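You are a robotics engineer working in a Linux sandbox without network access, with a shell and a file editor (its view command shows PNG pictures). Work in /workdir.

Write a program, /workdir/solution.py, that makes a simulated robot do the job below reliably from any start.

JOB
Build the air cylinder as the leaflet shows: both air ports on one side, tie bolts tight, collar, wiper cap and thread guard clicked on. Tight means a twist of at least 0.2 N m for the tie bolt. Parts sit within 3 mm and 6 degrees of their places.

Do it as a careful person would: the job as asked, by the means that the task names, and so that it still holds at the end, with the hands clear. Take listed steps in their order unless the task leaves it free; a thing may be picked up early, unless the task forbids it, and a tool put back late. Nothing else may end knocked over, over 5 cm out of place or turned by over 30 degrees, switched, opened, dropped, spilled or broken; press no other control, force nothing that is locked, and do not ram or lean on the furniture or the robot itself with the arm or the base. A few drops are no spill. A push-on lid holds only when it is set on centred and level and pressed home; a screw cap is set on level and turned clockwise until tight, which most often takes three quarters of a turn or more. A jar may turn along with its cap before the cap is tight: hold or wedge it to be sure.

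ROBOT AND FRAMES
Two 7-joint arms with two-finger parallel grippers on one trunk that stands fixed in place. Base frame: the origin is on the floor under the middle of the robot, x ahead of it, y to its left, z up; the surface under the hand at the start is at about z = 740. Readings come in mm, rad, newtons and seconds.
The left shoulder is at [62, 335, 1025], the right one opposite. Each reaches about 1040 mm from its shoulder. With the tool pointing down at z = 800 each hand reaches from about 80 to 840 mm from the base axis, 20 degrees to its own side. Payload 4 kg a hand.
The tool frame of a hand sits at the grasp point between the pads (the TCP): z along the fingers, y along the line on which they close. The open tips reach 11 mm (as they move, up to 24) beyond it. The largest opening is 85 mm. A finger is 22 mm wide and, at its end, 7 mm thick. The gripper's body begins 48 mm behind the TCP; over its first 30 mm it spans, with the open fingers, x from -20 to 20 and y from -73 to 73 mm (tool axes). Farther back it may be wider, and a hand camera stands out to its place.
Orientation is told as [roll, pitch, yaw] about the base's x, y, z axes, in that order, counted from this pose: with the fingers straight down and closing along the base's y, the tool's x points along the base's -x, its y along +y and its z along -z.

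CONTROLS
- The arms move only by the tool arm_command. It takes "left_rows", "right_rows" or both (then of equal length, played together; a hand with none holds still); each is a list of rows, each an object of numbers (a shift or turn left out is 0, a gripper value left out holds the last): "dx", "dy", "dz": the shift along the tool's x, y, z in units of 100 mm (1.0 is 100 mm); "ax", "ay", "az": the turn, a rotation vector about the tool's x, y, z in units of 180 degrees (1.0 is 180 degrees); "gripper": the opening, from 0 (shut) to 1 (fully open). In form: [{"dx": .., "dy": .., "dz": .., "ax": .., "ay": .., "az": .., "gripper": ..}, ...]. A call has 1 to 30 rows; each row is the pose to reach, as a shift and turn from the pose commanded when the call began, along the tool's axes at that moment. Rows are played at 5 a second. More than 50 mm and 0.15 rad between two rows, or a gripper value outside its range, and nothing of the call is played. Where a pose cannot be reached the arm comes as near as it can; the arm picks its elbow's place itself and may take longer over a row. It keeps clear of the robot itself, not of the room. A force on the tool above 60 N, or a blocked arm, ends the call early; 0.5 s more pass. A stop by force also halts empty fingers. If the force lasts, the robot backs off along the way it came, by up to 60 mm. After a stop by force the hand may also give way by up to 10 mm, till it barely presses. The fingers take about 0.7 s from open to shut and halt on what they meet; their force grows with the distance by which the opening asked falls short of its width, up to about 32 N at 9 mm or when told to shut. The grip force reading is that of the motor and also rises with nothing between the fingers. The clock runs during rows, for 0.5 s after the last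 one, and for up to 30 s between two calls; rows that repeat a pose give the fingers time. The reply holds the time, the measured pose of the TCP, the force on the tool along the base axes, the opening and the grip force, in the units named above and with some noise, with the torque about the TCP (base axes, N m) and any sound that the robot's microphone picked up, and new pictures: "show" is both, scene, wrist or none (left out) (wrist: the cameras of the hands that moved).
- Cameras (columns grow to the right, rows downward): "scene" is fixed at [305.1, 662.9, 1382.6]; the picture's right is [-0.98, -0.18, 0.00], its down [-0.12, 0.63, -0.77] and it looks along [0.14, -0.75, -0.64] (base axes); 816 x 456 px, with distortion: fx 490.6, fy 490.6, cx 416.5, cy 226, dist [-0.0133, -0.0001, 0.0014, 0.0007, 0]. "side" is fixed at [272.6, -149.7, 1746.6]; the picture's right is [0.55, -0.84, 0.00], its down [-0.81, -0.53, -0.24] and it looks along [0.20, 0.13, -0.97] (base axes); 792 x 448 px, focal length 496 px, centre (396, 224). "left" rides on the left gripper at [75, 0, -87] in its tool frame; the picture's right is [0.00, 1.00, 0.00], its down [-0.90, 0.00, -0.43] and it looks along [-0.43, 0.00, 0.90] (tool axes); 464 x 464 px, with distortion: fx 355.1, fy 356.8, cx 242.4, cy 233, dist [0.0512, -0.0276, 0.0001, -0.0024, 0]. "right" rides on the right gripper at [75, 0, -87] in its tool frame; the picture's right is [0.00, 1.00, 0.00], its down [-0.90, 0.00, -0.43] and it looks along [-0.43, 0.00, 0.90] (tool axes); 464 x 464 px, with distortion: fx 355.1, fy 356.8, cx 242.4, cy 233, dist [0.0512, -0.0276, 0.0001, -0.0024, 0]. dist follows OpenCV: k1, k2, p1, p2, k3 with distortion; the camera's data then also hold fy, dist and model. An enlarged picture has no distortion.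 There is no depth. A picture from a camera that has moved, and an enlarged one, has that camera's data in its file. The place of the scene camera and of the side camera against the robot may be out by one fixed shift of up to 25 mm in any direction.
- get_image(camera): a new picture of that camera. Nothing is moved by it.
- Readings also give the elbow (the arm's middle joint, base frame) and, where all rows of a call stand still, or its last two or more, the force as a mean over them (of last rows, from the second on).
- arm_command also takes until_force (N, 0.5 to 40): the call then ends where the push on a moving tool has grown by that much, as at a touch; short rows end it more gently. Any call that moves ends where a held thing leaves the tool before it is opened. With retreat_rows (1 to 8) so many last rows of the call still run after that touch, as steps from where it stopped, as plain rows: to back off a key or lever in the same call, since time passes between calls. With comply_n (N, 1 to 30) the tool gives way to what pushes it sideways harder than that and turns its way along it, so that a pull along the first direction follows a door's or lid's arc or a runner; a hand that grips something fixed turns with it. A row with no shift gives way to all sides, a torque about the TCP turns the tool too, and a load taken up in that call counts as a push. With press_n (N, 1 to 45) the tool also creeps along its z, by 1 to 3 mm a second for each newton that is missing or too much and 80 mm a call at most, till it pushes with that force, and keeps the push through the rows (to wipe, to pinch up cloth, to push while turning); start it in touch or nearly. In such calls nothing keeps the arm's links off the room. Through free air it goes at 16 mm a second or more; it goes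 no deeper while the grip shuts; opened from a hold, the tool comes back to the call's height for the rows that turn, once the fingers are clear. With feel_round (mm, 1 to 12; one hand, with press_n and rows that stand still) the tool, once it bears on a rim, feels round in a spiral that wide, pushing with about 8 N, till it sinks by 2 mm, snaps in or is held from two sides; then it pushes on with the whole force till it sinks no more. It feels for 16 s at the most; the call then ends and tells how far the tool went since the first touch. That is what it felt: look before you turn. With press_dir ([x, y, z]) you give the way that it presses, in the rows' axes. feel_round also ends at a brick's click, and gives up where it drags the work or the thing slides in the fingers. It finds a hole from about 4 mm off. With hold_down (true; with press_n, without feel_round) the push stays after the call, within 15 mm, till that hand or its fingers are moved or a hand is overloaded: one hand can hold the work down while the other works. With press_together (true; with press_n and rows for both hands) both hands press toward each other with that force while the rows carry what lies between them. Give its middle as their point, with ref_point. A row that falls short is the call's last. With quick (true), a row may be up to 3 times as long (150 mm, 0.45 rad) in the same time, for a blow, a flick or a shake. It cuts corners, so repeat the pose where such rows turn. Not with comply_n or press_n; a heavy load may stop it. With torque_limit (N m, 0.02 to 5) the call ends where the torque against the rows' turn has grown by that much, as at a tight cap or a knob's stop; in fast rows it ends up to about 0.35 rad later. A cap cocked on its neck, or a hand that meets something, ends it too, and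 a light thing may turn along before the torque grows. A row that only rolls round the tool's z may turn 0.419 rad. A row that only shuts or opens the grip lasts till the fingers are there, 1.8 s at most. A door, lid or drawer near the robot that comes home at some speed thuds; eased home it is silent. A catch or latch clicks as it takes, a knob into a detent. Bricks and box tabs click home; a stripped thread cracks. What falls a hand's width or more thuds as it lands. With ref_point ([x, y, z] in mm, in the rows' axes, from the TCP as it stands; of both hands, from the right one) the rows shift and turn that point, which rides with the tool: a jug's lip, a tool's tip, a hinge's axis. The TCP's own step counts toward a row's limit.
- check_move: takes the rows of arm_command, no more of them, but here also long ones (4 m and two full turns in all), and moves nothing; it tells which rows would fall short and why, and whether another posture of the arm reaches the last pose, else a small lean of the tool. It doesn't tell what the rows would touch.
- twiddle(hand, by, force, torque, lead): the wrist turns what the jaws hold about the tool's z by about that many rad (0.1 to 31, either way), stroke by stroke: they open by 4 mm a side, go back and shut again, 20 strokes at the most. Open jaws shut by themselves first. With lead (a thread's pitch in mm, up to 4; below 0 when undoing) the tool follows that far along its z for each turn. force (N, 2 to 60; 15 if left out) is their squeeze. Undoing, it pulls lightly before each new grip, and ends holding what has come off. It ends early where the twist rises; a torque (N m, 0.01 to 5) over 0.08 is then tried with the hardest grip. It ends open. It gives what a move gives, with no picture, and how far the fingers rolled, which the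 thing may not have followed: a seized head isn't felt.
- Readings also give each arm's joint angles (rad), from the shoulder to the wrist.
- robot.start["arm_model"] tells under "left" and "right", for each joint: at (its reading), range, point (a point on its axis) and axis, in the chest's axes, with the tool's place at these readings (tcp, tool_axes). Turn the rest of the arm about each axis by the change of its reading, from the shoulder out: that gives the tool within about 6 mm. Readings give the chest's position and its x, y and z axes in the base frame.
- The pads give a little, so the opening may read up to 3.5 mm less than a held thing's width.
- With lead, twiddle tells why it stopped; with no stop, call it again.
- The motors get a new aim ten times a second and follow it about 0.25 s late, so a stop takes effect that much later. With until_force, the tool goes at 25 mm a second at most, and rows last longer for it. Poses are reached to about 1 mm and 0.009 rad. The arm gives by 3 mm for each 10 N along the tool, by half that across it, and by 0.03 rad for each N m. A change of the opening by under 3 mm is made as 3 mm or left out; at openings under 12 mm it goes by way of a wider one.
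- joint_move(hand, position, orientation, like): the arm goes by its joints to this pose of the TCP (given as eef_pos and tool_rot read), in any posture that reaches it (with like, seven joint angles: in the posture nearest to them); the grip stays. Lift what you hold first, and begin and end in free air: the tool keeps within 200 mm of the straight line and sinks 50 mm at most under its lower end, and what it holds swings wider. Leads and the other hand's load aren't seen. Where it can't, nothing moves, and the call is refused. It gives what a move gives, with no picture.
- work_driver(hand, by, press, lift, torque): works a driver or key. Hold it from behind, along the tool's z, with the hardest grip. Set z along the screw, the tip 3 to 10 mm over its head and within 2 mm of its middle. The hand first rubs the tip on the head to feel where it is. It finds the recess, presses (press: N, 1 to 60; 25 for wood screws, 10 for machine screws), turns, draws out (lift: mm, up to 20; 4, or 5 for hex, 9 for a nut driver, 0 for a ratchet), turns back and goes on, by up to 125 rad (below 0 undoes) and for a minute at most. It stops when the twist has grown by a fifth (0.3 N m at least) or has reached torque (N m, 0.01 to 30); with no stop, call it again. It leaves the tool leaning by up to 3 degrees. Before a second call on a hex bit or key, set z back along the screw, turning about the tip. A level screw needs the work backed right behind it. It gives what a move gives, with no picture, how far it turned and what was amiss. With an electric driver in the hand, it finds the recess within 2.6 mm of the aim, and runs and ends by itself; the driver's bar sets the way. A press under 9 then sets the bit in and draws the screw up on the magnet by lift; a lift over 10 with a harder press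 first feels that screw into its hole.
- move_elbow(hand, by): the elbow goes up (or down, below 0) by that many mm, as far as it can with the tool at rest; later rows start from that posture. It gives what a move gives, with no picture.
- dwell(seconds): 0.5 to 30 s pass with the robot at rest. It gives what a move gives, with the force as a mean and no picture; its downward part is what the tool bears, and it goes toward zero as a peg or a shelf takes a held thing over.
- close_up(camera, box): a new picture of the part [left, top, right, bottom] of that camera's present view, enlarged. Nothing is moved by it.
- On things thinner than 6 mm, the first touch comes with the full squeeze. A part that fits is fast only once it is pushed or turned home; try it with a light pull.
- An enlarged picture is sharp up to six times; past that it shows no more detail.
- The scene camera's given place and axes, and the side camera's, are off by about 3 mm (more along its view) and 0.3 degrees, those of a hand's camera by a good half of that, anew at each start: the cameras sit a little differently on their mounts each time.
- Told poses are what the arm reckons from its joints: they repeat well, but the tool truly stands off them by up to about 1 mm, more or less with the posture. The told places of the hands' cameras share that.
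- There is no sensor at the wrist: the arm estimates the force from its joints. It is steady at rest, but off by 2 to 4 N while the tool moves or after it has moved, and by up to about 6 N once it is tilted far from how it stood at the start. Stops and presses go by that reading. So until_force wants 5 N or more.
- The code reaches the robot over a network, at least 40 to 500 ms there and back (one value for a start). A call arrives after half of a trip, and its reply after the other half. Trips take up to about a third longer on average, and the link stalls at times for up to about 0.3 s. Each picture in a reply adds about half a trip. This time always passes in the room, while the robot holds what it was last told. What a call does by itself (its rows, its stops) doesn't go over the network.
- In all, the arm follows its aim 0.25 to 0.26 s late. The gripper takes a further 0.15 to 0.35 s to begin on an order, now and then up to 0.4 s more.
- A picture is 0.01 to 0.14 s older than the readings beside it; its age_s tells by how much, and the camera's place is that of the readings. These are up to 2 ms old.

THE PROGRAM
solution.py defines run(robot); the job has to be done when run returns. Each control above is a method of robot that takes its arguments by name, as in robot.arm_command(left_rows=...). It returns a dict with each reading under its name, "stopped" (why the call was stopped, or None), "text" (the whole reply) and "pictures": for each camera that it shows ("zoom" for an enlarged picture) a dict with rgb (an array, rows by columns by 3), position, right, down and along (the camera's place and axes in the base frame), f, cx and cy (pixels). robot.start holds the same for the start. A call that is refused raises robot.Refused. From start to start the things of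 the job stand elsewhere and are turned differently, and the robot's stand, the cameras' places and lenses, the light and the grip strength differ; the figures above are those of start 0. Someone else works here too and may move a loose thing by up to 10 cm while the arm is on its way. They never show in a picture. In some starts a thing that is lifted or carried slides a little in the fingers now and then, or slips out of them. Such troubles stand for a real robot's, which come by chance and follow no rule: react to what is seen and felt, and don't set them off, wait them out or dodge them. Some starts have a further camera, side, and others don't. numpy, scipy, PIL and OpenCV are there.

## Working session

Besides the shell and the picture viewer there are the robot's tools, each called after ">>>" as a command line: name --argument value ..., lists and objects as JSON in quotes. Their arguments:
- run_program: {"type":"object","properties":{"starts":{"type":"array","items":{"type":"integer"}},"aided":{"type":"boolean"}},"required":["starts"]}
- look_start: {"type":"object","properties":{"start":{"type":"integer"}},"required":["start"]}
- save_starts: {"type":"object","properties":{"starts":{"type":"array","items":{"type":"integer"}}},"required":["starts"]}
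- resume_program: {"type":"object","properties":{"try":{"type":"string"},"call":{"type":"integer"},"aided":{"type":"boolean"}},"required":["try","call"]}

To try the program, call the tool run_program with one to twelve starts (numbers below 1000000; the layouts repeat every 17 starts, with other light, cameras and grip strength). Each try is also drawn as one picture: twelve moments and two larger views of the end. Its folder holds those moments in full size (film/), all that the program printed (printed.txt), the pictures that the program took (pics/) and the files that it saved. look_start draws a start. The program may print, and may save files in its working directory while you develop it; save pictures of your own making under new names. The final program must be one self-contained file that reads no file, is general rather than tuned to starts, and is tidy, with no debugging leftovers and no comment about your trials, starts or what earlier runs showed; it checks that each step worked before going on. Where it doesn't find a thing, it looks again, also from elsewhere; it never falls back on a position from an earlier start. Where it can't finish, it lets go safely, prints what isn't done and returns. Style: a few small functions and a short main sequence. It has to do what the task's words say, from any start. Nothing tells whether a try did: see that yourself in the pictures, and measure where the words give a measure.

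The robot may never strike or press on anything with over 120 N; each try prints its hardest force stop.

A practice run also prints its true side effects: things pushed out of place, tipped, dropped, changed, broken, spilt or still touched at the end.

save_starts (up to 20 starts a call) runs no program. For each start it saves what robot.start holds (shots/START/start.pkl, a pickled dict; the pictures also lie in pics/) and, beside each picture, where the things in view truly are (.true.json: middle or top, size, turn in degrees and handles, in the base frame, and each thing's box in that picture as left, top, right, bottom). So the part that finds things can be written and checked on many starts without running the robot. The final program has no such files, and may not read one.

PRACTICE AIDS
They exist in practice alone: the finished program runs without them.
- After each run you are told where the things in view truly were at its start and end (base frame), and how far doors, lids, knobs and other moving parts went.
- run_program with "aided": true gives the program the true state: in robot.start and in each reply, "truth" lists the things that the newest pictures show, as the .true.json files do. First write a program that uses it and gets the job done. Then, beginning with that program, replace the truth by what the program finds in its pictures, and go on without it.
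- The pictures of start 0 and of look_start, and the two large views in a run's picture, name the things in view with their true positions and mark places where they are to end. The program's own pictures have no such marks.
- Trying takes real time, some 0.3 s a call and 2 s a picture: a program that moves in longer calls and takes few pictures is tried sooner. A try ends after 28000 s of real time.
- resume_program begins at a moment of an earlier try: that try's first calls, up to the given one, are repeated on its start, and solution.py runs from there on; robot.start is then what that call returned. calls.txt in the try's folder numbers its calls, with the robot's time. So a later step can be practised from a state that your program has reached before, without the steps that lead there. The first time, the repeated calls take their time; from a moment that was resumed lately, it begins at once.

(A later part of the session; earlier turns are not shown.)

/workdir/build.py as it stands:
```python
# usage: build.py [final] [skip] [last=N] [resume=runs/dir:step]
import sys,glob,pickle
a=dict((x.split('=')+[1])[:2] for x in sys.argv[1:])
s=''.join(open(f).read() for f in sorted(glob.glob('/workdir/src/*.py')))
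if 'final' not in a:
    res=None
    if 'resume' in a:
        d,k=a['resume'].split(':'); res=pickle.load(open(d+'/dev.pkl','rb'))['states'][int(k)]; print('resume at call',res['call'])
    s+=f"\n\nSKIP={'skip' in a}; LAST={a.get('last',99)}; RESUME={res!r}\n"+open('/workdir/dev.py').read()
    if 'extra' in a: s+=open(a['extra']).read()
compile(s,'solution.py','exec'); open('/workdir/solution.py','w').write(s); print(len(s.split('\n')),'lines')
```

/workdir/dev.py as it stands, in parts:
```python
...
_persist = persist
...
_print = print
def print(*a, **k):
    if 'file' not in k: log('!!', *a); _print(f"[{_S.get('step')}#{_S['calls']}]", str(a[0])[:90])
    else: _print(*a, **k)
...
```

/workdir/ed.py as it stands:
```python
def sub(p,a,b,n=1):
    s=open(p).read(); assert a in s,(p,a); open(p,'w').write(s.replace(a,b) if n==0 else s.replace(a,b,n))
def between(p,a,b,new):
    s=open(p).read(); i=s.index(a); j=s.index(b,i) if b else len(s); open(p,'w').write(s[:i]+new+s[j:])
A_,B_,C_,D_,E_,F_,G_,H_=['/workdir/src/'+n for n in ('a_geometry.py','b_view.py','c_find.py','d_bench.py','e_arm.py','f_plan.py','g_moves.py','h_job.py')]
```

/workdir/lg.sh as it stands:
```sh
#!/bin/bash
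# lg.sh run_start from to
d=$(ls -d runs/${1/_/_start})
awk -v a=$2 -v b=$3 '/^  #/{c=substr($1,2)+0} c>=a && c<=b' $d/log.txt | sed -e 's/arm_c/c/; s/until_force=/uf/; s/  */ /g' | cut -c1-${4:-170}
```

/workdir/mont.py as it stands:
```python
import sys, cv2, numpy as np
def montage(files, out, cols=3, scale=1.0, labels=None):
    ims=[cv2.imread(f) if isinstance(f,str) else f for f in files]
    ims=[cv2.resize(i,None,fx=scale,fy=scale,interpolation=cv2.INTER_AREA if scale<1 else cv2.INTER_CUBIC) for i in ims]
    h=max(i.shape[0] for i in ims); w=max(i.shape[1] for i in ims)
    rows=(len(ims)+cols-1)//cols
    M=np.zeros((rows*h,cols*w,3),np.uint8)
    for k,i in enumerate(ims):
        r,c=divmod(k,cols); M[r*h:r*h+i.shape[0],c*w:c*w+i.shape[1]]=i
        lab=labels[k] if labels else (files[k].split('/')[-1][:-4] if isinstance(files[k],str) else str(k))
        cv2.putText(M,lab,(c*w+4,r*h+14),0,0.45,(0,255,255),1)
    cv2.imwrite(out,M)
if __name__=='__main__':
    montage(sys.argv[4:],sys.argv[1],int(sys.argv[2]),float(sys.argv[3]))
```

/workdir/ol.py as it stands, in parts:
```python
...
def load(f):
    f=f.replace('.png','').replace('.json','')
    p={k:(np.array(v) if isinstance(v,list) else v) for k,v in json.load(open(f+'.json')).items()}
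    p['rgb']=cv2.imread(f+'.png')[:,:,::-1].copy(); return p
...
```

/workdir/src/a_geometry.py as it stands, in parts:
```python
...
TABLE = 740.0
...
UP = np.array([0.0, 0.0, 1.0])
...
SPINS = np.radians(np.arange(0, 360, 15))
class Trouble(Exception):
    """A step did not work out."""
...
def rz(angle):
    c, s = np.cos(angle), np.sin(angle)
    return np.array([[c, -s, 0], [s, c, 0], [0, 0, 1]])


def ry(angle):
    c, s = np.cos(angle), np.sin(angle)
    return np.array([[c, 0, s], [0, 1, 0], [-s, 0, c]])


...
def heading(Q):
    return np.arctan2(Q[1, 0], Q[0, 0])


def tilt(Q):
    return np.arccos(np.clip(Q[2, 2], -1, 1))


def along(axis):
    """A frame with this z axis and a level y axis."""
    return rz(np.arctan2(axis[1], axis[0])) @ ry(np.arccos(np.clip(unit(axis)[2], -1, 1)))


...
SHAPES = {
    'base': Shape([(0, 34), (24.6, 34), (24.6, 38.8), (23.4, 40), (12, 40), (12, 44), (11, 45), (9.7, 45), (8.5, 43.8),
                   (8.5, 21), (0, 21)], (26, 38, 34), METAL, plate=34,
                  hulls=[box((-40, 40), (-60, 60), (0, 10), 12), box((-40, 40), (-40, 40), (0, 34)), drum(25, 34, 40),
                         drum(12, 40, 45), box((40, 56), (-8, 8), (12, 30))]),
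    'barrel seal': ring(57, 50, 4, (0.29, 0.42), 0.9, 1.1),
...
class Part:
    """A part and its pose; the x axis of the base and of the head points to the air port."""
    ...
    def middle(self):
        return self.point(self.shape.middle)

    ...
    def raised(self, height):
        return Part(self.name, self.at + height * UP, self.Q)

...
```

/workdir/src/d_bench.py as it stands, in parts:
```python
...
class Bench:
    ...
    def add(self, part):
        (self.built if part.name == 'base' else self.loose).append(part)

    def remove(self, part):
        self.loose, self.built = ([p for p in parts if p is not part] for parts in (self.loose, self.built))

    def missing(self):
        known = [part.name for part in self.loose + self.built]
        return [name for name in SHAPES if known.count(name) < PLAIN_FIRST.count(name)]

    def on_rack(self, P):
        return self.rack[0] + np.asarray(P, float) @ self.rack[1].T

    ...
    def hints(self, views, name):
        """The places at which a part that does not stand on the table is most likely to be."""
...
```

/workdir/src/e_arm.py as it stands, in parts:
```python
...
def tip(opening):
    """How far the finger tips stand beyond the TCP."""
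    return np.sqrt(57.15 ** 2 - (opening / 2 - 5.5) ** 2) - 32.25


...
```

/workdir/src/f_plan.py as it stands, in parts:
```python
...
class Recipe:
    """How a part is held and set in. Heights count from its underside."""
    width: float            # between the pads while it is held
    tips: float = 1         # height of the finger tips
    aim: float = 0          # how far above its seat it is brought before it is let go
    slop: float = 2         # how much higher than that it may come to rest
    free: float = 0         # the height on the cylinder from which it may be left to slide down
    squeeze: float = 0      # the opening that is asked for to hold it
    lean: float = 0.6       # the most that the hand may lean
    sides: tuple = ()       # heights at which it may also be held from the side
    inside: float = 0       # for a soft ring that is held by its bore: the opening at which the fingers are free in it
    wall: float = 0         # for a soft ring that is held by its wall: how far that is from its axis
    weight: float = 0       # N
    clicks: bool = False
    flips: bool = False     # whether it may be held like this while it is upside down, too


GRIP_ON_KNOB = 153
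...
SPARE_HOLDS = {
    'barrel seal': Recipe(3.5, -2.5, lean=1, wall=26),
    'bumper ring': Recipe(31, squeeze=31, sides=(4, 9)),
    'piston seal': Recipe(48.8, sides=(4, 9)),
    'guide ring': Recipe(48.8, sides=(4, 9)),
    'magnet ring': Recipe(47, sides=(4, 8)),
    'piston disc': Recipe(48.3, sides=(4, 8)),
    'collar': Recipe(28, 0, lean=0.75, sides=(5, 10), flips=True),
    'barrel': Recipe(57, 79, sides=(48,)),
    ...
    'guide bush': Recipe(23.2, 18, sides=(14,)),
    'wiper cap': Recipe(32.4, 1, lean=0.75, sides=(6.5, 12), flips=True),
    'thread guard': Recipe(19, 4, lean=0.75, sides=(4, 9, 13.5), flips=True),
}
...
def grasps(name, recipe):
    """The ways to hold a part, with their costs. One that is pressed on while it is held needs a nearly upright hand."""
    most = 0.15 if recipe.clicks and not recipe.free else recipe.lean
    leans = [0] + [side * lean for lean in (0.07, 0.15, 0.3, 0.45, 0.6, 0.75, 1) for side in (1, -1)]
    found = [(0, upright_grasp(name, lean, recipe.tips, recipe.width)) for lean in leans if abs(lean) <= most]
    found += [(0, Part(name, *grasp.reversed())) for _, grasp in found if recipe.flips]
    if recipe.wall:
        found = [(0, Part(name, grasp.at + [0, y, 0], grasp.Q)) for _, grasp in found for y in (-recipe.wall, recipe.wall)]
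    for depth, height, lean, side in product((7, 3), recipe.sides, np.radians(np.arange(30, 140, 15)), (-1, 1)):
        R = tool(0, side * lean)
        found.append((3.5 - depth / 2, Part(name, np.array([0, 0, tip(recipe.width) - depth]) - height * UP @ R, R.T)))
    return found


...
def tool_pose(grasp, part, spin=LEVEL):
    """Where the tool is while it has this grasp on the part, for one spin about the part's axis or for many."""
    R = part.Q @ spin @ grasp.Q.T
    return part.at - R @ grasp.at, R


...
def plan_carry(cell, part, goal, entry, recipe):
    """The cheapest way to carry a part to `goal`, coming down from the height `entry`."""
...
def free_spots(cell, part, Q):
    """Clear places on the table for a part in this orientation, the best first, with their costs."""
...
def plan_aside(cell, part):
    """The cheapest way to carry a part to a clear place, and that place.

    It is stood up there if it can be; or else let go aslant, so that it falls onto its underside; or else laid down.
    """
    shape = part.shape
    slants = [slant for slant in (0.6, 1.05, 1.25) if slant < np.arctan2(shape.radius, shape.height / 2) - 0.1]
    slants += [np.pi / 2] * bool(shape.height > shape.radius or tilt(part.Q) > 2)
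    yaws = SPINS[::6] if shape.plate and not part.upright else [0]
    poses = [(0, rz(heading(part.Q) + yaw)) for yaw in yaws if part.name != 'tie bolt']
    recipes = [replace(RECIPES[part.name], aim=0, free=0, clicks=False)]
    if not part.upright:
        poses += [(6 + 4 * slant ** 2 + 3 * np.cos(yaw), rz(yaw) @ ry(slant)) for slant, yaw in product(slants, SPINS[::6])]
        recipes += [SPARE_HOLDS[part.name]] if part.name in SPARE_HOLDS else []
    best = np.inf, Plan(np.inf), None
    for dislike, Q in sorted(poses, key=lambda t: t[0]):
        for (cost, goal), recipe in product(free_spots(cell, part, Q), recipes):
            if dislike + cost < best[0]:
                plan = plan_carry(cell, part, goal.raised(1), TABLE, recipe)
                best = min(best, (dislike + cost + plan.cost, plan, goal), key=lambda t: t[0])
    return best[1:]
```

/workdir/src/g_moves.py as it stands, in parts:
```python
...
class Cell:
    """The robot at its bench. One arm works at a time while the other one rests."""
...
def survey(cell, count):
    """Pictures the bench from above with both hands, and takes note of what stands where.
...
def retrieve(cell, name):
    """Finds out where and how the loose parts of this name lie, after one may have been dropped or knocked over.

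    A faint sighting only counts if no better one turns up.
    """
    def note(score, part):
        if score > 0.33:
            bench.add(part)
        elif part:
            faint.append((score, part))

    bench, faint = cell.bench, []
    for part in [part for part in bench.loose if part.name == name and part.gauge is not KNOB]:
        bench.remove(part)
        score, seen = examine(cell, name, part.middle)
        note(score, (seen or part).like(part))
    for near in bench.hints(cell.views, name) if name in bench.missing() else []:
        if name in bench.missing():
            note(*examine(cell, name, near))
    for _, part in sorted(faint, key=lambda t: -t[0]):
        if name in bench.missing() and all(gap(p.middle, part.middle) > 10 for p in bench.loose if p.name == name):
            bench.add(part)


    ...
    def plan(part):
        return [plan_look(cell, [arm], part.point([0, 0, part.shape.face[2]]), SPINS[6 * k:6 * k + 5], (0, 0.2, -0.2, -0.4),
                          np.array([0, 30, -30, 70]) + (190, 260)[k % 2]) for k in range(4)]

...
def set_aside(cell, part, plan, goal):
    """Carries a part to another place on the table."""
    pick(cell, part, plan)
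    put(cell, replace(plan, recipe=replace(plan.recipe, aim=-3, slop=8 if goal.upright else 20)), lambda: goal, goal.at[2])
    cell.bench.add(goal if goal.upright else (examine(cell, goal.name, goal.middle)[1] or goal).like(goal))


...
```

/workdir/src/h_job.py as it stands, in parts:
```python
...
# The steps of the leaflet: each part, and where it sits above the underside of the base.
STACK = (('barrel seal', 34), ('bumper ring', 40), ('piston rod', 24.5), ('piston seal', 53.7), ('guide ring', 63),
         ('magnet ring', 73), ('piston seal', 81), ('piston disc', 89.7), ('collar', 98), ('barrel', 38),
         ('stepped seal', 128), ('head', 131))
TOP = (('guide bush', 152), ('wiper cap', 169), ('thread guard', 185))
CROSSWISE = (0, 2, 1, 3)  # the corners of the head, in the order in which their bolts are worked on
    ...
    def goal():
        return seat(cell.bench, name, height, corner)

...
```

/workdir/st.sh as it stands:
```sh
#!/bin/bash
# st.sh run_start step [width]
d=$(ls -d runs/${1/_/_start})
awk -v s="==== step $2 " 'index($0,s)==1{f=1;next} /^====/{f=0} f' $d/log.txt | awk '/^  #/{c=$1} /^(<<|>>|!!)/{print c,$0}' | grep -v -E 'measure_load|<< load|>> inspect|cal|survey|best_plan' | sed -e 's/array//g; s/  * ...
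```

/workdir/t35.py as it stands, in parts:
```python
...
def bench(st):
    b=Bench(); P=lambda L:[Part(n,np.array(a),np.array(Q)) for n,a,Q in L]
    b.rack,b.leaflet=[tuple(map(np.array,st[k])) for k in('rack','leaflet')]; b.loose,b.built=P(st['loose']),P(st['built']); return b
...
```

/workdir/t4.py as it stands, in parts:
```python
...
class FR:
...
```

```bash
cd /workdir; python3 - <<'E'
from ed import *
sub(F_,'''    flips: bool = False     # whether it may be held like this while it is upside down, too
''','''    flips: bool = False     # whether it may be held like this while it is upside down, too
    faces: bool = False     # whether it is held between its two faces instead, as it stands on its rim
''')
sub(F_,'''    most = 0.15 if recipe.clicks''','''    if recipe.faces:
        shape, frames = SHAPES[name], [along(np.array([0, side, 0])) for side in (-1, 1)]
        return [(2, Part(name, (tip(recipe.width) + shape.radius - 12) * UP - Q @ shape.middle, Q)) for Q in frames]
    most = 0.15 if recipe.clicks''')
sub(F_,'''    slants += [np.pi / 2] * bool(shape.height > shape.radius or tilt(part.Q) > 2)
''','')
sub(F_,'''        poses += [(6 + 4 * slant ** 2 + 3 * np.cos(yaw), rz(yaw) @ ry(slant)) for slant, yaw in product(slants, SPINS[::6])]
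        recipes += [SPARE_HOLDS[part.name]] if part.name in SPARE_HOLDS else []
''','''        poses += [(6 + 4 * slant ** 2 + 3 * np.cos(yaw), rz(yaw) @ ry(slant))
                  for slant, yaw in product(slants + [np.pi / 2], SPINS[::6])]
        recipes += [SPARE_HOLDS[part.name]] if part.name in SPARE_HOLDS else []
        recipes += [Recipe(shape.height, 2, faces=True)] if shape.height < 30 else []
''')
for n in ("'collar': Recipe(28, 0, lean=0.75","'wiper cap': Recipe(32.4, 1, lean=0.75","'thread guard': Recipe(19, 4, lean=0.75"):
    sub(F_,n,n.replace('0.75','1'))
sub(G_,'''    for near in bench.hints(cell.views, name) if name in bench.missing() else []:
''','''    sources = [arm.source[0].middle for arm in cell.arms if arm.source and arm.source[0].name == name]
    for near in bench.hints(cell.views, name) + sources if name in bench.missing() else []:
''')
E
cat > t36.py <<'E'
from t4 import *
def state(d,k):
    st=pickle.load(open(f'runs/{d}/dev.pkl','rb'))['states'][k]; c=Cell(FR()); b=c.bench
    P=lambda L:[Part(n,np.array(a),np.array(Q)) for n,a,Q in L]
    b.rack,b.leaflet=[tuple(map(np.array,st[x])) for x in('rack','leaflet')]; b.loose,b.built=P(st['loose']),P(st['built'])
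    for a in c.arms: a.at=a.rest*1.
    return c
def lay(c,name,mid,axis):
    for p in [p for p in c.bench.loose if p.name==name][:1]: c.bench.remove(p)
    Q=along(np.array(axis,float)); p=Part(name,np.array(mid,float)-Q@SHAPES[name].middle,Q); c.bench.add(p); return p
def show(c,p):
    t=time.time(); plan,goal=plan_aside(c,p)
    if plan.arm is None: return f'NONE {time.time()-t:.0f}s',None
    R=tool_pose(plan.grasp,p)[1]
    return f'{plan.arm.hand} cost {plan.cost:.1f} w {plan.recipe.width} z {R[:,2]} -> {goal.middle} tilt {tilt(goal.Q):.2f} {time.time()-t:.0f}s',goal
if __name__=='__main__':
  for d,mid,axis in (('061_start134',(998.8,-174.2,746.3),(-.02,0,-1)),('061_start138',(681.6,-483.7,754.4),(-.99,-.14,-.04))):
    c=state(d,19); print(c.bench.rack[0],c.bench.leaflet[0],heading(c.bench.leaflet[1])); p=lay(c,'wiper cap',mid,axis)
    for k in range(3):
        s,g=show(c,p); print(d,s)
        if g is None or tilt(g.Q)<1.3: break
        c.bench.remove(p); p=g; c.bench.add(p)
E
python3 t36.py
```

```text
[714.5 -90.  740. ] [799.35  95.49 740.  ] -0.14
061_start134 NONE 17s
[668.  -40.5 740. ] [762.14 186.49 740.  ] 0.07999999999999999
061_start138 right cost 8.1 w 13.0 z [ 0.13 -0.7  -0.71] -> [489.21 -68.78 756.2 ] tilt 1.57 15s
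061_start138 right cost 5.4 w 32.4 z [ 0.71 -0.   -0.71] -> [495.71 -68.78 746.5 ] tilt 0.00 7s
```

```bash
cd /workdir; cat x13.py; echo -----; cat x10.py | head -40
```

```text
# experiment: drop the barrel seal over the base, with some offset
_jump = Arm.jump
def _jump2(self, at, R, joints, splits=2):
    if self.load and _S['step'] == 1 and splits == 2 and not _S.get('dropped') and gap(at, _S['cell'].bench.base.at) < 20:
        _S['dropped'] = True
        rng = np.random.default_rng(int(abs(self.robot.start['left_eef_pos'] @ np.array([1e3, 1e2, 10]))))
        _jump(self, at, R, joints)
        off = rz(rng.uniform(0, 7)) @ [rng.uniform(0, 22), 0, 0]
        self.move(at + off)
        load, recipe = self.load, RECIPES[self.load.name]; log('!! DROP', load.name, off, self.held().at); _print('DROP', load.name, off.round(), self.held().at.round())
        self.load = None; self.play([self.aim] * 4, self.release - 3 * bool(recipe.inside)); self.play([self.aim] * 4, recipe.squeeze); self.load = load
    return _jump(self, at, R, joints, splits)
Arm.jump = _jump2
_Cell = Cell.__init__
def _Cell2(self, robot): _Cell(self, robot); _S['cell'] = self
Cell.__init__ = _Cell2
-----

RESUME['loose'] = [p for p in RESUME['loose'] if p[0] != 'collar']; RESUME['call'] = 487
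```

```bash
cd /workdir; cat > x14.py <<'E'

# experiment: stand parts on their rims at the wall, then get them back
def _stand(cell, attempt, name):
    b = cell.bench; part = [p for p in b.loose if p.name == name][0]; shape = part.shape
    rng = np.random.default_rng(int(abs(cell.robot.start['left_eef_pos'] @ np.array([1e3, 1e2, 10]))))
    if part.upright:
        best = None
        for yaw in SPINS[::6]:
            for cost, goal in free_spots(cell, part, rz(yaw) @ ry(np.pi / 2))[:1]:
                plan = plan_carry(cell, part, goal.raised(1), TABLE, replace(SPARE_HOLDS[name], aim=0, free=0, clicks=False))
                if best is None or plan.cost < best[0].cost: best = plan, goal
        _print('to rim', round(best[0].cost, 1))
        set_aside(cell, part, *best)
    part = [p for p in b.loose if p.name == name and not p.upright][0]
    best = None
    for x in range(-200, 100, 30):
        Q = rz(rng.uniform(-0.15, 0.15) + np.pi * rng.integers(2)) @ ry(np.pi / 2)
        goal = Part(name, b.on_rack((x, -457 + max(shape.radius + 1, 16), shape.radius)) - Q @ shape.middle, Q)
        plan = plan_carry(cell, part, goal.raised(1), TABLE, Recipe(shape.height, 2, faces=True))
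        if best is None or plan.cost < best[0].cost: best = plan, goal
    _print('to wall', round(best[0].cost, 1), best[1].middle.round())
    set_aside(cell, part, *best)
    for p in [p for p in b.loose if p.name == name and not p.upright]: _print('at wall', p.middle.round(), p.Q[:, 2]); b.remove(p)
def _back(cell, attempt, name):
    b = cell.bench
    if not attempt: survey(cell, 0)
    retrieve(cell, name)
    for k in range(3):
        parts = [p for p in b.loose if p.name == name and not p.upright]
        if not parts: break
        plan, spot = plan_aside(cell, parts[0]); _print('back', parts[0].middle.round(), round(plan.cost, 1), plan.recipe and plan.recipe.width, spot and round(tilt(spot.Q), 2))
        if plan.arm is None: raise Trouble('no plan')
        set_aside(cell, parts[0], plan, spot)
    _print('end', name, [(p.middle.round(), round(tilt(p.Q), 2)) for p in b.loose if p.name == name], b.missing())
def mount(cell, attempt, *a):
    global ATTEMPTS
    ATTEMPTS = 3
    names = ['wiper cap', 'magnet ring', 'collar', 'guide bush', 'piston disc', 'piston seal', 'bumper ring', 'guide ring']
    k = int(cell.robot.start['left_eef_pos'][0] * 10) % 2
    name = NAMES[_S['step'] - 1 + 2 * k] if _S['step'] < 3 else None
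    if name and not attempt:
        try: _persist(cell, _stand, name); _persist(cell, _back, name)
        except Trouble as e: _print('FAILED', name, e)
NAMES = ['wiper cap', 'magnet ring', 'collar', 'guide bush']
E
python3 build.py last=2 extra=x14.py
```

```text
2078 lines
```

>>> run_program --starts '[200,201,203,205]'

```text
start 200: the program ran to its end; ended at 2328 s after 949 calls; force stops 0; side effects: none; picture: runs/062_start200/film.png
truly, at the start (base frame, mm): cylinder base middle [529.0, 18.0, 762.0], turned -76.0 degrees; barrel seal middle [665.0, -40.0, 755.0], turned -90.0 degrees; bumper ring middle [557.0, -108.0, 744.0], turned 36.0 degrees; piston rod middle [823.0, -310.0, 828.0], turned 9.0 degrees; piston seal middle [406.0, 201.0, 744.0], turned -171.0 degrees; guide ring middle [461.0, -395.0, 745.0], turned 147.0 degrees; magnet ring middle [510.0, 197.0, 744.0], turned 31.0 degrees; piston seal middle [416.0, 47.0, 744.0], turned 139.0 degrees; piston disc middle [746.0, -235.0, 744.0], turned -107.0 degrees; cylinder barrel middle [490.0, 322.0, 788.0], turned 81.0 degrees; stepped seal middle [620.0, 305.0, 745.0], turned 109.0 degrees; cylinder head middle [568.0, -279.0, 759.0], turned 133.0 degrees; guide bush middle [595.0, 196.0, 753.0], turned -56.0 degrees; tie bolt middle [666.0, -111.0, 826.0], turned -90.0 degrees; tie bolt middle [666.0, -167.0, 826.0], turned -90.0 degrees; tie bolt middle [666.0, -223.0, 826.0], turned -90.0 degrees
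truly, at the end (base frame, mm): cylinder base middle [529.0, 18.0, 762.0], turned -76.0 degrees; barrel seal middle [665.0, -40.0, 755.0], turned -90.0 degrees; bumper ring middle [557.0, -108.0, 744.0], turned 36.0 degrees; piston rod middle [823.0, -310.0, 828.0], turned 9.0 degrees; piston seal middle [406.0, 201.0, 744.0], turned -171.0 degrees; guide ring middle [461.0, -395.0, 745.0], turned 147.0 degrees; magnet ring middle [510.0, 197.0, 744.0], turned 31.0 degrees; piston seal middle [416.0, 47.0, 744.0], turned 139.0 degrees; piston disc middle [746.0, -235.0, 744.0], turned -107.0 degrees; cylinder barrel middle [490.0, 322.0, 788.0], turned 81.0 degrees; stepped seal middle [620.0, 305.0, 745.0], turned 109.0 degrees; cylinder head middle [557.0, -227.0, 759.0], turned 129.0 degrees; guide bush middle [557.0, -489.0, 745.0], turned 89.0 degrees; tie bolt middle [663.0, -111.0, 826.0], turned -92.0 degrees; tie bolt middle [666.0, -167.0, 826.0], turned -90.0 degrees; tie bolt middle [666.0, -223.0, 826.0], turned -90.0 degrees
[0#29] Trouble: the head is not where it was
to rim 5.5
to wall 4.3 [ 496. -482.  754.]
at wall [ 497. -486.  751.] [1.   0.01 0.01]
back [ 497. -486.  751.] 5.8 11.0 1.57
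back [429. -73. 754.] 7.3 28 0.0
[1#279] Trouble: the fingers missed the collar
back [445. -80. 753.] 1.6 28 1.05
end collar [(array([441., -60., 746.]), np.float64(0.0))] []
to rim 4.4
[2#371] Trouble: stopped in row 12 (right hand): the arm was blocked (forearm on something outside
to rim 6.4
to wall 5.3 [ 556. -482.  752.]
at wall [ 557. -485.  752.] [ 0.   -0.91  0.42]
back [ 557. -486.  752.] 12.8 23.2 1.57
[2#612] Trouble: the guide bush is not where it was
back [ 557. -486.  751.] 14.7 23.2 1.57
[2#780] Trouble: the guide bush is not where it was
back [ 557. -485.  752.] 14.7 23.2 1.57
[2#946] Trouble: the guide bush is not where it was
FAILED guide bush it went wrong too often
[3#946] Not done: mount the piston rod; mount the piston seal; mount the guide ring; mount the mag
MB 434 t 2328.4 real 1107 calls 949

start 201: the program ran to its end; ended at 188 s after 62 calls; force stops 0; side effects: none; picture: runs/062_start201/film.png
truly, at the start (base frame, mm): cylinder base middle [439.0, 54.0, 762.0], turned -91.0 degrees; barrel seal middle [565.0, -40.0, 755.0], turned -90.0 degrees; bumper ring middle [329.0, 21.0, 744.0], turned 67.0 degrees; piston rod middle [305.0, -250.0, 828.0], turned -81.0 degrees; piston seal middle [497.0, -89.0, 744.0], turned 93.0 degrees; guide ring middle [676.0, -219.0, 745.0], turned 137.0 degrees; magnet ring middle [468.0, 269.0, 744.0], turned -135.0 degrees; piston seal middle [540.0, 37.0, 744.0], turned 50.0 degrees; piston disc middle [416.0, -58.0, 744.0], turned 12.0 degrees; cylinder barrel middle [348.0, 254.0, 788.0], turned -74.0 degrees; stepped seal middle [571.0, 133.0, 745.0], turned -150.0 degrees; cylinder head middle [432.0, -257.0, 759.0], turned -83.0 degrees; guide bush middle [299.0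, 131.0, 753.0], turned -132.0 degrees; tie bolt middle [566.0, -111.0, 826.0], turned -90.0 degrees; tie bolt middle [566.0, -167.0, 826.0], turned -90.0 degrees; tie bolt middle [566.0, -223.0, 826.0], turned -90.0 degrees
truly, at the end (base frame, mm): cylinder base middle [439.0, 54.0, 762.0], turned -91.0 degrees; barrel seal middle [565.0, -40.0, 755.0], turned -90.0 degrees; bumper ring middle [329.0, 21.0, 744.0], turned 67.0 degrees; piston rod middle [305.0, -250.0, 828.0], turned -81.0 degrees; piston seal middle [497.0, -89.0, 744.0], turned 93.0 degrees; guide ring middle [676.0, -219.0, 745.0], turned 137.0 degrees; magnet ring middle [468.0, 269.0, 744.0], turned -135.0 degrees; piston seal middle [540.0, 37.0, 744.0], turned 50.0 degrees; piston disc middle [416.0, -58.0, 744.0], turned 12.0 degrees; cylinder barrel middle [348.0, 254.0, 788.0], turned -74.0 degrees; stepped seal middle [571.0, 133.0, 745.0], turned -150.0 degrees; cylinder head middle [432.0, -257.0, 759.0], turned -83.0 degrees; guide bush middle [299.0, 131.0, 753.0], turned -132.0 degrees; tie bolt middle [566.0, -111.0, 826.0], turned -90.0 degrees; tie bolt middle [566.0, -167.0, 826.0], turned -90.0 degrees; tie bolt middle [566.0, -223.0, 826.0], turned -90.0 degrees
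to rim inf
l, part, plan)
    ~~~~^^^^^^^^^^^^^^^^^^
  File "solution.py", line 1959, in g
    log(f'>> {name}', show(*a, **k)); r = f(*a, **k)
                      ~~~~^^^^^^^^^
  File "solution.py", line 1970, in <lambda>
    _wrap('pick', lambda c, part, plan: f'{part.name} {part.at} {plan.arm.hand} cost {plan.cost:.1f} lean {_lean(plan, part)} rise {plan.rise:.0f}')
                                                                 ^^^^^^^^^^^^^
AttributeError: 'NoneType' object has no attribute 'hand'

MB 388 t 188.2 real 102 calls 62

start 203: the program ran to its end; ended at 2199 s after 722 calls; force stops 0; side effects: none; picture: runs/062_start203/film.png
truly, at the start (base frame, mm): cylinder base middle [557.0, -6.0, 762.0], turned 179.0 degrees; barrel seal middle [665.0, -90.0, 755.0], turned -90.0 degrees; bumper ring middle [710.0, 132.0, 744.0], turned -137.0 degrees; piston rod middle [810.0, -404.0, 756.0], turned 81.0 degrees; piston seal middle [539.0, 122.0, 744.0], turned -74.0 degrees; guide ring middle [545.0, -179.0, 745.0], turned 94.0 degrees; magnet ring middle [635.0, 116.0, 744.0], turned -174.0 degrees; piston seal middle [445.0, -102.0, 744.0], turned -143.0 degrees; piston disc middle [406.0, -313.0, 744.0], turned 63.0 degrees; cylinder barrel middle [699.0, 29.0, 788.0], turned -76.0 degrees; stepped seal middle [447.0, 124.0, 745.0], turned 79.0 degrees; cylinder head middle [523.0, -320.0, 759.0], turned -115.0 degrees; guide bush middle [376.0, -8.0, 753.0], turned 178.0 degrees; tie bolt middle [666.0, -161.0, 826.0], turned -90.0 degrees; tie bolt middle [666.0, -217.0, 826.0], turned -90.0 degrees; tie bolt middle [666.0, -273.0, 826.0], turned -90.0 degrees
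truly, at the end (base frame, mm): cylinder base middle [557.0, -6.0, 762.0], turned 179.0 degrees; barrel seal middle [665.0, -90.0, 755.0], turned -90.0 degrees; bumper ring middle [710.0, 132.0, 744.0], turned -137.0 degrees; piston rod middle [810.0, -404.0, 756.0], turned 81.0 degrees; piston seal middle [539.0, 122.0, 744.0], turned -74.0 degrees; guide ring middle [545.0, -179.0, 745.0], turned 94.0 degrees; magnet ring middle [635.0, 116.0, 744.0], turned -174.0 degrees; piston seal middle [445.0, -102.0, 744.0], turned -143.0 degrees; piston disc middle [406.0, -313.0, 744.0], turned 63.0 degrees; cylinder barrel middle [699.0, 29.0, 788.0], turned -76.0 degrees; stepped seal middle [447.0, 124.0, 745.0], turned 79.0 degrees; cylinder head middle [523.0, -320.0, 759.0], turned -115.0 degrees; guide bush middle [679.0, -539.0, 745.0], turned 90.0 degrees; tie bolt middle [666.0, -161.0, 826.0], turned -90.0 degrees; tie bolt middle [666.0, -217.0, 826.0], turned -90.0 degrees; tie bolt middle [666.0, -273.0, 826.0], turned -90.0 degrees
to rim 7.6
to wall 4.2 [ 468. -530.  754.]
at wall [ 469. -536.  751.] [-1.    0.04  0.02]
back [ 469. -536.  751.] 9.2 11.0 1.57
back [443.  15. 754.] 7.2 28 0.0
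end collar [(array([436.,  38., 746.]), np.float64(0.0))] []
to rim 5.2
to wall 5.5 [ 678. -530.  752.]
at wall [ 680. -536.  752.] [-0.09 -0.92  0.39]
back [ 679. -536.  752.] 23.2 23.2 1.57
[2#477] Trouble: the guide bush is not where it was
back [ 680. -536.  752.] 23.4 23.2 1.57
[2#627] Trouble: the guide bush is not where it was
back [ 679. -536.  752.] inf None None
[2#716] Trouble: no plan
FAILED guide bush it went wrong too often
[3#716] Not done: mount the piston rod; mount the piston seal; mount the guide ring; mount the mag
MB 428 t 2198.4 real 1027 calls 722

start 205: the program ran to its end; ended at 1045 s after 374 calls; force stops 0; side effects: none; picture: runs/062_start205/film.png
truly, at the start (base frame, mm): cylinder base middle [443.0, 56.0, 762.0], turned -93.0 degrees; barrel seal middle [565.0, -40.0, 755.0], turned -90.0 degrees; bumper ring middle [445.0, 288.0, 744.0], turned -57.0 degrees; piston rod middle [734.0, -277.0, 828.0], turned 149.0 degrees; piston seal middle [304.0, -208.0, 744.0], turned -150.0 degrees; guide ring middle [454.0, -122.0, 745.0], turned -133.0 degrees; magnet ring middle [427.0, 171.0, 744.0], turned 165.0 degrees; piston seal middle [316.0, -46.0, 744.0], turned 158.0 degrees; piston disc middle [347.0, 59.0, 744.0], turned -172.0 degrees; cylinder barrel middle [588.0, 57.0, 788.0], turned -100.0 degrees; stepped seal middle [585.0, 157.0, 745.0], turned -107.0 degrees; cylinder head middle [421.0, -221.0, 759.0], turned -81.0 degrees; guide bush middle [489.0, -336.0, 753.0], turned -67.0 degrees; tie bolt middle [566.0, -111.0, 826.0], turned -90.0 degrees; tie bolt middle [566.0, -167.0, 826.0], turned -90.0 degrees; tie bolt middle [566.0, -223.0, 826.0], turned -90.0 degrees
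truly, at the end (base frame, mm): cylinder base middle [443.0, 56.0, 762.0], turned -93.0 degrees; barrel seal middle [565.0, -40.0, 755.0], turned -90.0 degrees; bumper ring middle [445.0, 288.0, 744.0], turned -57.0 degrees; piston rod middle [734.0, -277.0, 828.0], turned 149.0 degrees; piston seal middle [304.0, -208.0, 744.0], turned -150.0 degrees; guide ring middle [454.0, -122.0, 745.0], turned -133.0 degrees; magnet ring middle [427.0, 171.0, 744.0], turned 165.0 degrees; piston seal middle [316.0, -46.0, 744.0], turned 158.0 degrees; piston disc middle [347.0, 59.0, 744.0], turned -172.0 degrees; cylinder barrel middle [588.0, 57.0, 788.0], turned -100.0 degrees; stepped seal middle [585.0, 157.0, 745.0], turned -107.0 degrees; cylinder head middle [421.0, -221.0, 759.0], turned -81.0 degrees; guide bush middle [366.0, 229.0, 752.0], turned 33.0 degrees; tie bolt middle [566.0, -111.0, 826.0], turned -90.0 degrees; tie bolt middle [566.0, -167.0, 826.0], turned -90.0 degrees; tie bolt middle [566.0, -223.0, 826.0], turned -90.0 degrees
to rim 11.8
to wall 5.2 [ 604. -483.  754.]
at wall [ 605. -487.  750.] [-1.   -0.02 -0.01]
back [ 605. -487.  750.] 11.7 11.0 1.57
back [399. -58. 754.] 7.0 28 0.0
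end collar [(array([404., -60., 746.]), np.float64(0.0))] []
to rim 10.3
to wall 6.8 [ 484. -483.  752.]
[2#315] Trouble: the fingers missed the guide bush
to wall 8.3 [ 484. -483.  752.]
[2#343] Trouble: the guide bush is not where it was
to wall 8.3 [ 484. -483.  752.]
[2#371] Trouble: the guide bush is not where it was
FAILED guide bush it went wrong too often
[3#371] Not done: mount the piston rod; mount the piston seal; mount the guide ring; mount the mag
MB 378 t 1045.1 real 552 calls 374
```

```bash
cd /workdir; ./lg.sh 062_200 355 375 220; ./st.sh 062_205 2 | head -30; ./lg.sh 062_205 295 345 | grep -v get_image | head -60
```

```text
 #355 joint r t973.2 n0 p[460.6, -94.7, 971.7] F[4.0, -1.5, 0.4] w85.1
 #356 c r t978.1 n4 uf12 p[461.2, -95.0, 871.7] F[2.4, -2.5, 2.4] w85.1
 #357 close_up right
 #358 c r t979.9 n4 p[461.1, -95.1, 971.7] F[2.4, -2.0, -0.7] w85.1
 #359 joint r t988.5 n0 p[419.5, -23.7, 971.7] F[2.3, -2.4, -0.4] w85.1
 #360 c r t993.4 n4 uf12 p[420.0, -23.8, 871.6] F[2.7, -1.6, 2.1] w85.1
 #361 close_up right
 #362 c r t995.2 n4 p[419.5, -23.8, 972.3] F[1.2, -2.8, -0.5] w85.1
 #363 joint r t999.9 n0 p[497.8, -25.9, 973.6] F[2.6, -2.0, -1.1] w85.1
 #364 c r t1005.2 n4 uf12 p[496.8, -26.5, 860.6] F[2.5, -0.2, 0.8] w85.1
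 #365 close_up right
<< identify collar near [441. -59. 746.] views 3 score 0.53 (array([441.24, -59.7 , 745.5 ]), array([0., 0., 1.])) 4s
==== step 2 mount ('bumper ring', 40) call 365 t 1005.2 real 546
>> set_aside 
>> pick guide bush [594.84 196.09 740. ] right cost 4.4 lean 1.05 rise 0
 #366 c r t1012.9 n4 p[497.3, -26.1, 974.3] F[3.6, 1.1, -0.8] w85.1
 #367 joint r t1019.1 n0 p[598.7, 181.8, 974.7] F[1.3, -3.8, 3.2] w85.1
 #368 c r t1026.4 n6 uf12 p[598.5, 181.5, 812.5] F[-0.5, -2.1, 4.1] w37.6
 #369 close_up right
 fit guide bush [595.16 194.97 738.93] moved [ 0.32 -1.13 -1.07] rot [-0. -0. 0.] score 0.70 col 0.89 vis 1.00
 #370 c r t1027.8 n2 p[598.9, 180.1, 801.9] F[-0.1, -2.5, 1.7] w37.6
 #371 c r t1030.8 n12 uf6 p[613.8, 187.3, 800.3] F[-1.0, -3.8, 2.6] w37.6 STOP stopped in row 12 (right hand): the arm was blocked (forearm on someth
!! Trouble: stopped in row 12 (right hand): the arm was blocked (forearm on something outside); the commanded pose is now the measured one
>> survey 
 #372 c r t1032.7 n6 p[613.0, 187.9, 977.0] F[-1.0, -1.9, 3.7] w37.6
 #373 joint r t1038.7 n0 p[239.5, -330.3, 1119.7] F[3.2, -1.3, 0.7] w37.6
 #374 c r t1040.6 n2 uf12 p[239.9, -330.0, 1119.7] F[1.9, -1.5, 1.4] w85.1
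 #375 joint l t1043.5 n0 p[419.4, 179.5, 1078.7] F[2.0, 1.0, 0.0] w84.8
 >> set_aside 
 >> pick guide bush [488.58 -334.17 740. ] left cost 10.3 lean 0.79 rise 0
#276 >> put goal [320.5 156. 751.6] entry 752
#295 << identify guide bush near [334. 156. 752.] views 3 score 0.36 (([334.83, 157.88, 751.12]), ([-1. , -0.01, 0.01])) 4s
#307 << identify guide bush near [335. 158. 751.] views 3 score 0.28 (([334.89, 157.71, 751.92]), ([-1. , 0.01, 0. ])) 5s
#307 >> set_aside 
#307 >> pick guide bush [321.89 157.79 751.97] left cost 6.8 lean 0.48 rise 0
#315 !! Trouble: the fingers missed the guide bush
#338 >> set_aside 
#338 >> pick guide bush [321.66 157.49 751.85] left cost 8.3 lean 0.04 rise 0
#343 !! Trouble: the guide bush is not where it was
#366 >> set_aside 
#366 >> pick guide bush [321.66 157.49 751.85] left cost 8.3 lean 0.04 rise 0
#371 !! Trouble: the guide bush is not where it was
 #295 close_up left
<< identify guide bush near [334. 156. 752.] views 3 score 0.36 (array([334.83, 157.88, 751.12]), array([-1. , -0.01, 0.01])) 4s
 #296 c l t852.5 n3 p[408.8, 81.1, 973.5] F[-3.9, 0.1, -0.2] w84.8
 #297 joint l t854.6 n0 p[355.5, 122.0, 972.0] F[-1.4, -0.1, -1.2] w84.8
 #298 c l t859.3 n4 uf12 p[355.5, 122.1, 877.2] F[-0.1, -1.3, 0.0] w84.8
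 #299 close_up left
 #300 c l t861.3 n4 p[354.9, 121.9, 972.0] F[-2.6, -2.0, -0.7] w84.8
 #301 joint l t867.7 n0 p[350.6, 217.3, 971.9] F[-2.0, -0.3, 0.9] w84.8
 #302 c l t871.0 n3 uf12 p[351.0, 217.5, 910.9] F[-0.6, -1.1, -0.5] w84.8
 #303 close_up left
 #304 c l t872.9 n3 p[350.3, 217.7, 971.4] F[0.7, -1.0, 0.6] w84.8
 #305 joint l t884.1 n0 p[294.8, 147.2, 972.1] F[-0.7, 0.6, 0.2] w84.8
 #306 c l t888.8 n4 uf12 p[294.9, 147.5, 877.3] F[1.6, 0.0, -0.3] w84.8
 #307 close_up left
<< identify guide bush near [335. 158. 751.] views 3 score 0.28 (array([334.89, 157.71, 751.92]), array([-1. , 0.01, 0. ])) 5s
>> set_aside 
>> pick guide bush [321.89 157.79 751.97] left cost 6.8 lean 0.48 rise 0
 #308 c l t895.4 n4 p[294.8, 147.2, 971.8] F[-0.3, -0.1, 0.2] w84.8
 #309 joint l t900.6 n0 p[335.7, 146.3, 974.8] F[-1.6, -1.7, -1.3] w84.8
 #310 c l t906.8 n5 uf12 p[334.8, 146.7, 842.8] F[0.4, -2.2, 0.1] w40.3
 #311 close_up left
 fit guide bush [321.66 157.49 751.85] moved [-0.23 -0.3 -0.12] rot [ 0.3 57.3 88.9] score 0.51 col 0.45 vis 1.00
 #312 c l t908.3 n2 p[334.9, 146.4, 833.3] F[-0.2, -1.5, 0.9] w40.3
 #313 c l t912.5 n17 uf6 p[335.0, 146.2, 773.1] F[-2.2, -0.7, -1.1] w40.3
 #314 c l t914.6 n4 p[335.0, 146.2, 773.1] F[-2.1, -0.5, -1.6] w0.0
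 #315 c l t916.9 n4 p[335.0, 146.2, 773.1] F[-2.3, -0.7, -1.4] w40.0
!! Trouble: the fingers missed the guide bush
>> survey 
 #316 c l t919.1 n7 p[334.9, 146.7, 975.3] F[-1.1, 0.1, -1.9] w40.0
 #317 joint l t922.2 n0 p[239.9, 330.0, 1119.5] F[-2.6, 0.3, 0.8] w40.0
 #318 c l t923.9 n2 uf12 p[240.2, 329.9, 1119.5] F[-2.5, 0.1, 0.1] w85.1
 #319 joint l t927.0 n0 p[419.2, 179.7, 1079.2] F[0.7, -0.5, 0.5] w85.1
 #320 c l t928.1 n2 uf12 p[419.2, 180.1, 1079.4] F[0.6, -0.4, 0.1] w85.1
 #322 joint l t931.1 n0 p[669.9, 180.1, 1078.4] F[-0.5, -0.6, -1.6] w85.1
 #323 c l t932.2 n2 uf12 p[669.7, 179.8, 1079.2] F[0.5, -1.3, -2.3] w85.1
 #325 joint l t935.9 n0 p[419.6, -79.4, 1079.5] F[-0.1, 0.5, -0.3] w85.1
 #326 c l t937.0 n2 uf12 p[419.6, -79.6, 1079.4] F[-0.1, 0.1, -0.5] w85.1
 #328 joint l t942.0 n0 p[240.1, 330.0, 1119.7] F[-0.9, -2.4, -0.7] w85.1
 #329 c l t943.1 n2 uf12 p[240.1, 329.9, 1119.8] F[-0.7, -2.5, -0.5] w85.1
 #330 joint r t946.4 n0 p[670.0, -99.4, 1080.1] F[-1.1, -1.9, 2.8] w85.1
 #331 c r t947.7 n2 uf12 p[669.6, -99.7, 1079.0] F[-2.1, -1.4, 1.6] w85.1
 #333 joint r t950.6 n0 p[689.5, -360.5, 1079.4] F[-0.9, 1.3, -0.1] w85.1
 #334 c r t951.8 n2 uf12 p[689.6, -360.1, 1079.5] F[-1.0, 1.4, 0.0] w85.1
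 #336 joint r t955.0 n0 p[419.8, -349.8, 1079.4] F[0.6, 2.3, 0.7] w85.1
 #337 c r t956.1 n2 uf12 p[419.8, -349.9, 1079.2] F[0.6, 2.2, 0.8] w85.1
<< survey missing [] rack [564.5 -42. 740. ] base [450. 54. 740.] 0.00; tie bolt [ 566. -113. 746.] 0.00; tie bolt [ 566. -169. 746.] 0.00; tie bolt [ 567. -224. 746.] 0.
>> set_aside 
>> pick guide bush [321.66 157.49 751.85] left cost 8.3 lean 0.04 rise 0
 #339 joint r t961.7 n0 p[239.6, -329.7, 1119.9] F[-2.4, 2.2, -0.9] w85.1
 #340 c r t962.9 n2 uf12 p[239.9, -329.7, 1119.7] F[-2.7, 2.3, -0.8] w85.1
 #341 joint l t966.9 n0 p[334.6, 158.5, 971.3] F[-1.3, -0.6, -0.7] w85.1
 #342 c l t972.9 n5 uf12 p[335.0, 158.2, 845.8] F[-1.1, -0.8, 2.0] w39.7
 #343 close_up left
 fit guide bush [324.63 157.63 751.85] moved [2.98 0.14 0.01] rot [ 0.3 57.3 88.9] score 0.00 col 0.11 vis 1.00
!! Trouble: the guide bush is not where it was
>> survey 
 #344 c l t975.0 n5 p[334.1, 158.4, 971.1] F[-0.8, -1.1, -0.6] w39.7
 #345 joint l t979.0 n0 p[239.8, 329.4, 1120.0] F[-1.1, -1.5, 0.1] w39.7
```

```bash
cd /workdir; cat se.py; ./st.sh 062_200 2 | head -50
```

```text
# show exams: se.py run_start:call ...
import sys,ol,pickle,cv2,numpy as np,glob
from mont import montage
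g=ol.src()
def exams(spec):
    a=spec.split(':'); d=glob.glob('runs/'+a[0].replace('_','_*')+'*')[0]
    for e in pickle.load(open(d+'/dev.pkl','rb'))['exams'] or []:
        if len(a)==1 or int(a[1])<=e['call']<=int(a[-1]):
            vs=[]
            for told,eye,axes,grey,hand in e['views']:
                v=g['View'](told); v.eye,v.axes,v.grey=eye,axes,grey; v.hand=np.unpackbits(hand)[:v.hidden.size].reshape(v.hidden.shape).copy(); v.hidden=v.hand.copy(); vs.append(v)
            b=g['Bench'](); b.rack,b.leaflet=e['bench'][:2]; b.loose,b.built=[[g['Part'](*t) for t in L] for L in e['bench'][2:]]
            yield a[0],e,vs,b
if __name__=='__main__':
    ims,labs=[],[]
    for spec in sys.argv[1:]:
        for r,e,vs,b in exams(spec):
            for v in vs:
                im=ol.draw(v,[(g['SHAPES'][e['name']],*e['part'],(0,255,0))] if e['part'] else [],1.0)
                if e['part']:
                    u=v.project(g['Part'](e['name'],*e['part']).middle).astype(int); h=int(v.focal[0]/v.depth(e['part'][0])*max(60,g['SHAPES'][e['name']].height*.7)); u=np.clip(u,h,len(im)-h)
                    if 2*h<len(im): im=cv2.resize(im[u[1]-h:u[1]+h,u[0]-h:u[0]+h],im.shape[:2])
                ims.append(im); labs.append(f"{r} #{e['call']} {e['name']} {e['score']:.2f}")
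    n=len(ims); montage(ims,'m1.png',3 if n<=6 else 6,0.75 if n<=6 else 0.55,labs); print(n)
 >> set_aside 
 >> pick guide bush [594.84 196.09 740. ] right cost 4.4 lean 1.05 rise 0
#371 !! Trouble: stopped in row 12 (right hand): the arm was blocked (forearm on something outside); the commanded pose is now the measured one
#394 >> set_aside 
#394 >> pick guide bush [594.55 196.05 738.93] right cost 6.4 lean 0.79 rise 0
#402 >> put goal [434.5 -166.5 751.6] entry 752
#421 << identify guide bush near [434. -154. 752.] views 3 score 0.34 (([431.38, -151.91, 751.2 ]), ([-0.01, -1. , 0.02])) 3s
#433 << identify guide bush near [431. -152. 751.] views 3 score 0.30 (([431.13, -151.83, 751.6 ]), ([0.01, 1. , 0. ])) 4s
#433 >> set_aside 
#433 >> pick guide bush [431. -164.83 751.54] right cost 5.3 lean 0.09 rise 0
#442 >> put goal [569.5 -481.72 751.6 ] entry 752
#467 << identify guide bush near [556. -482. 752.] views 3 score 0.28 (([557.02, -485.26, 751.88]), ([0. , -0.91, 0.42])) 3s
#488 << identify guide bush near [557. -485. 752.] views 3 score 0.04 (([562.37, -481.1 , 753. ]), ([0., 0., 1.])) 4s
#534 << identify guide bush near [558. -486. 752.] views 3 score 0.27 (([557.06, -485.67, 751.55]), ([-0.01, -0.93, 0.37])) 3s
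#561 << identify guide bush near [557. -486. 752.] views 3 score 0.04 (([562.71, -481.1 , 753. ]), ([0., 0., 1.])) 4s
#584 << identify guide bush near [546. 322. 764.] views 3 score 0.14 (([460.64, 350.45, 839.28]), ([-0.33, 0.39, 0.86])) 3s
#594 << identify guide bush near [442. 310. 800.] views 3 score 0.01 (([384.38, 299.41, 753. ]), ([0., 0., 1.])) 3s
#606 << identify guide bush near [431. -152. 752.] views 3 score 0.15 (([447.2, -61.2, 753. ]), ([0., 0., 1.])) 3s
#606 << plan_aside guide bush cost 12.8 (([446.5, -154.5, 751.6]), ([-1., 0., 0.]), 23.2) 9s
#606 >> set_aside 
#606 >> pick guide bush [557.15 -473.59 746.75] right cost 12.8 lean 0.9 rise 0
#612 !! Trouble: the guide bush is not where it was
#653 << identify guide bush near [557. -486. 752.] views 3 score 0.27 (([557.18, -486.24, 752.2 ]), ([0.01, -0.94, 0.34])) 3s
#679 << identify guide bush near [557. -486. 752.] views 3 score 0.04 (([562.83, -481.1 , 753. ]), ([0., 0., 1.])) 4s
#703 << identify guide bush near [558. -486. 752.] views 3 score 0.27 (([556.87, -485.78, 751.4 ]), ([-0.01, -0.92, 0.39])) 3s
#730 << identify guide bush near [557. -486. 751.] views 3 score 0.04 (([563.17, -481.1 , 753. ]), ([0., 0., 1.])) 4s
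#753 << identify guide bush near [546. 322. 764.] views 3 score 0.06 (([448.05, 350.53, 853.13]), ([-0.46, -0. , 0.89])) 2s
#763 << identify guide bush near [442. 306. 812.] views 3 score 0.01 (([383.7 , 300.12, 753. ]), ([0., 0., 1.])) 3s
#774 << identify guide bush near [431. -152. 752.] views 3 score 0.15 (([447.87, -60.87, 753. ]), ([0., 0., 1.])) 3s
#774 << plan_aside guide bush cost 14.7 (([446.5, -142.5, 751.6]), ([-0., -1., 0.]), 23.2) 10s
#774 >> set_aside 
#774 >> pick guide bush [557.03 -473.83 746.29] right cost 14.7 lean 0.93 rise 0
#780 !! Trouble: the guide bush is not where it was
#817 << identify guide bush near [557. -486. 751.] views 3 score 0.27 (([556.95, -486.33, 751.94]), ([-0.03, -0.93, 0.36])) 3s
#844 << identify guide bush near [557. -486. 752.] views 3 score 0.04 (([562.6, -481.1, 753. ]), ([0., 0., 1.])) 4s
#869 << identify guide bush near [554. -486. 752.] views 3 score 0.27 (([557.05, -485.49, 751.86]), ([0. , -0.92, 0.39])) 3s
#896 << identify guide bush near [557. -485. 752.] views 3 score 0.04 (([562.7, -481.4, 753. ]), ([0., 0., 1.])) 4s
#919 << identify guide bush near [386. 326. 760.] views 3 score 0.02 (([363.96, 334.5 , 753.57]), ([-0.12, -0.99, 0.06])) 3s
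#929 << identify guide bush near [438. 314. 820.] views 3 score 0.03 (([359.71, 335.03, 753. ]), ([0., 0., 1.])) 2s
#940 << identify guide bush near [431. -152. 752.] views 3 score 0.15 (([447.53, -60.86, 753. ]), ([0., 0., 1.])) 2s
#940 << plan_aside guide bush cost 14.7 (([446.5, -142.5, 751.6]), ([-0., -1., 0.]), 23.2) 9s
#940 >> set_aside 
#940 >> pick guide bush [556.98 -473.51 746.82] right cost 14.7 lean 0.92 rise 0
#946 !! Trouble: the guide bush is not where it was
```

```bash
cd /workdir; python3 se.py 062_200:467:488; python3 - <<'E'
import pickle,numpy as np
D=pickle.load(open('runs/062_start200/dev.pkl','rb'))
for c in (370,371):
    r=D['replies'][c][1]; print({k:r[k] for k in ('right_eef_pos','right_tool_rot','right_elbow','right_joint angles')})
print(D['states'][2]['leaflet'])
E
```

```text
6
{'right_eef_pos': [598.9, 180.1, 801.9], 'right_tool_rot': [0.0, 1.045, -1.305], 'right_elbow': [439.9, -192.1, 1140.1], 'right_joint angles': [0.361, 1.293, -0.079, 0.904, -1.119, 1.145, 2.072]}
{'right_eef_pos': [613.8, 187.3, 800.3], 'right_tool_rot': [0.122, 1.049, -1.197], 'right_elbow': [444.0, -193.1, 1129.0], 'right_joint angles': [0.356, 1.321, -0.099, 0.852, -1.108, 1.126, 2.103]}
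[[765.0, 78.0, 740.0], [[0.9950041652780258, 0.09983341664682815, 0.0], [-0.09983341664682815, 0.9950041652780258, 0.0], [0.0, 0.0, 1.0]]]
```

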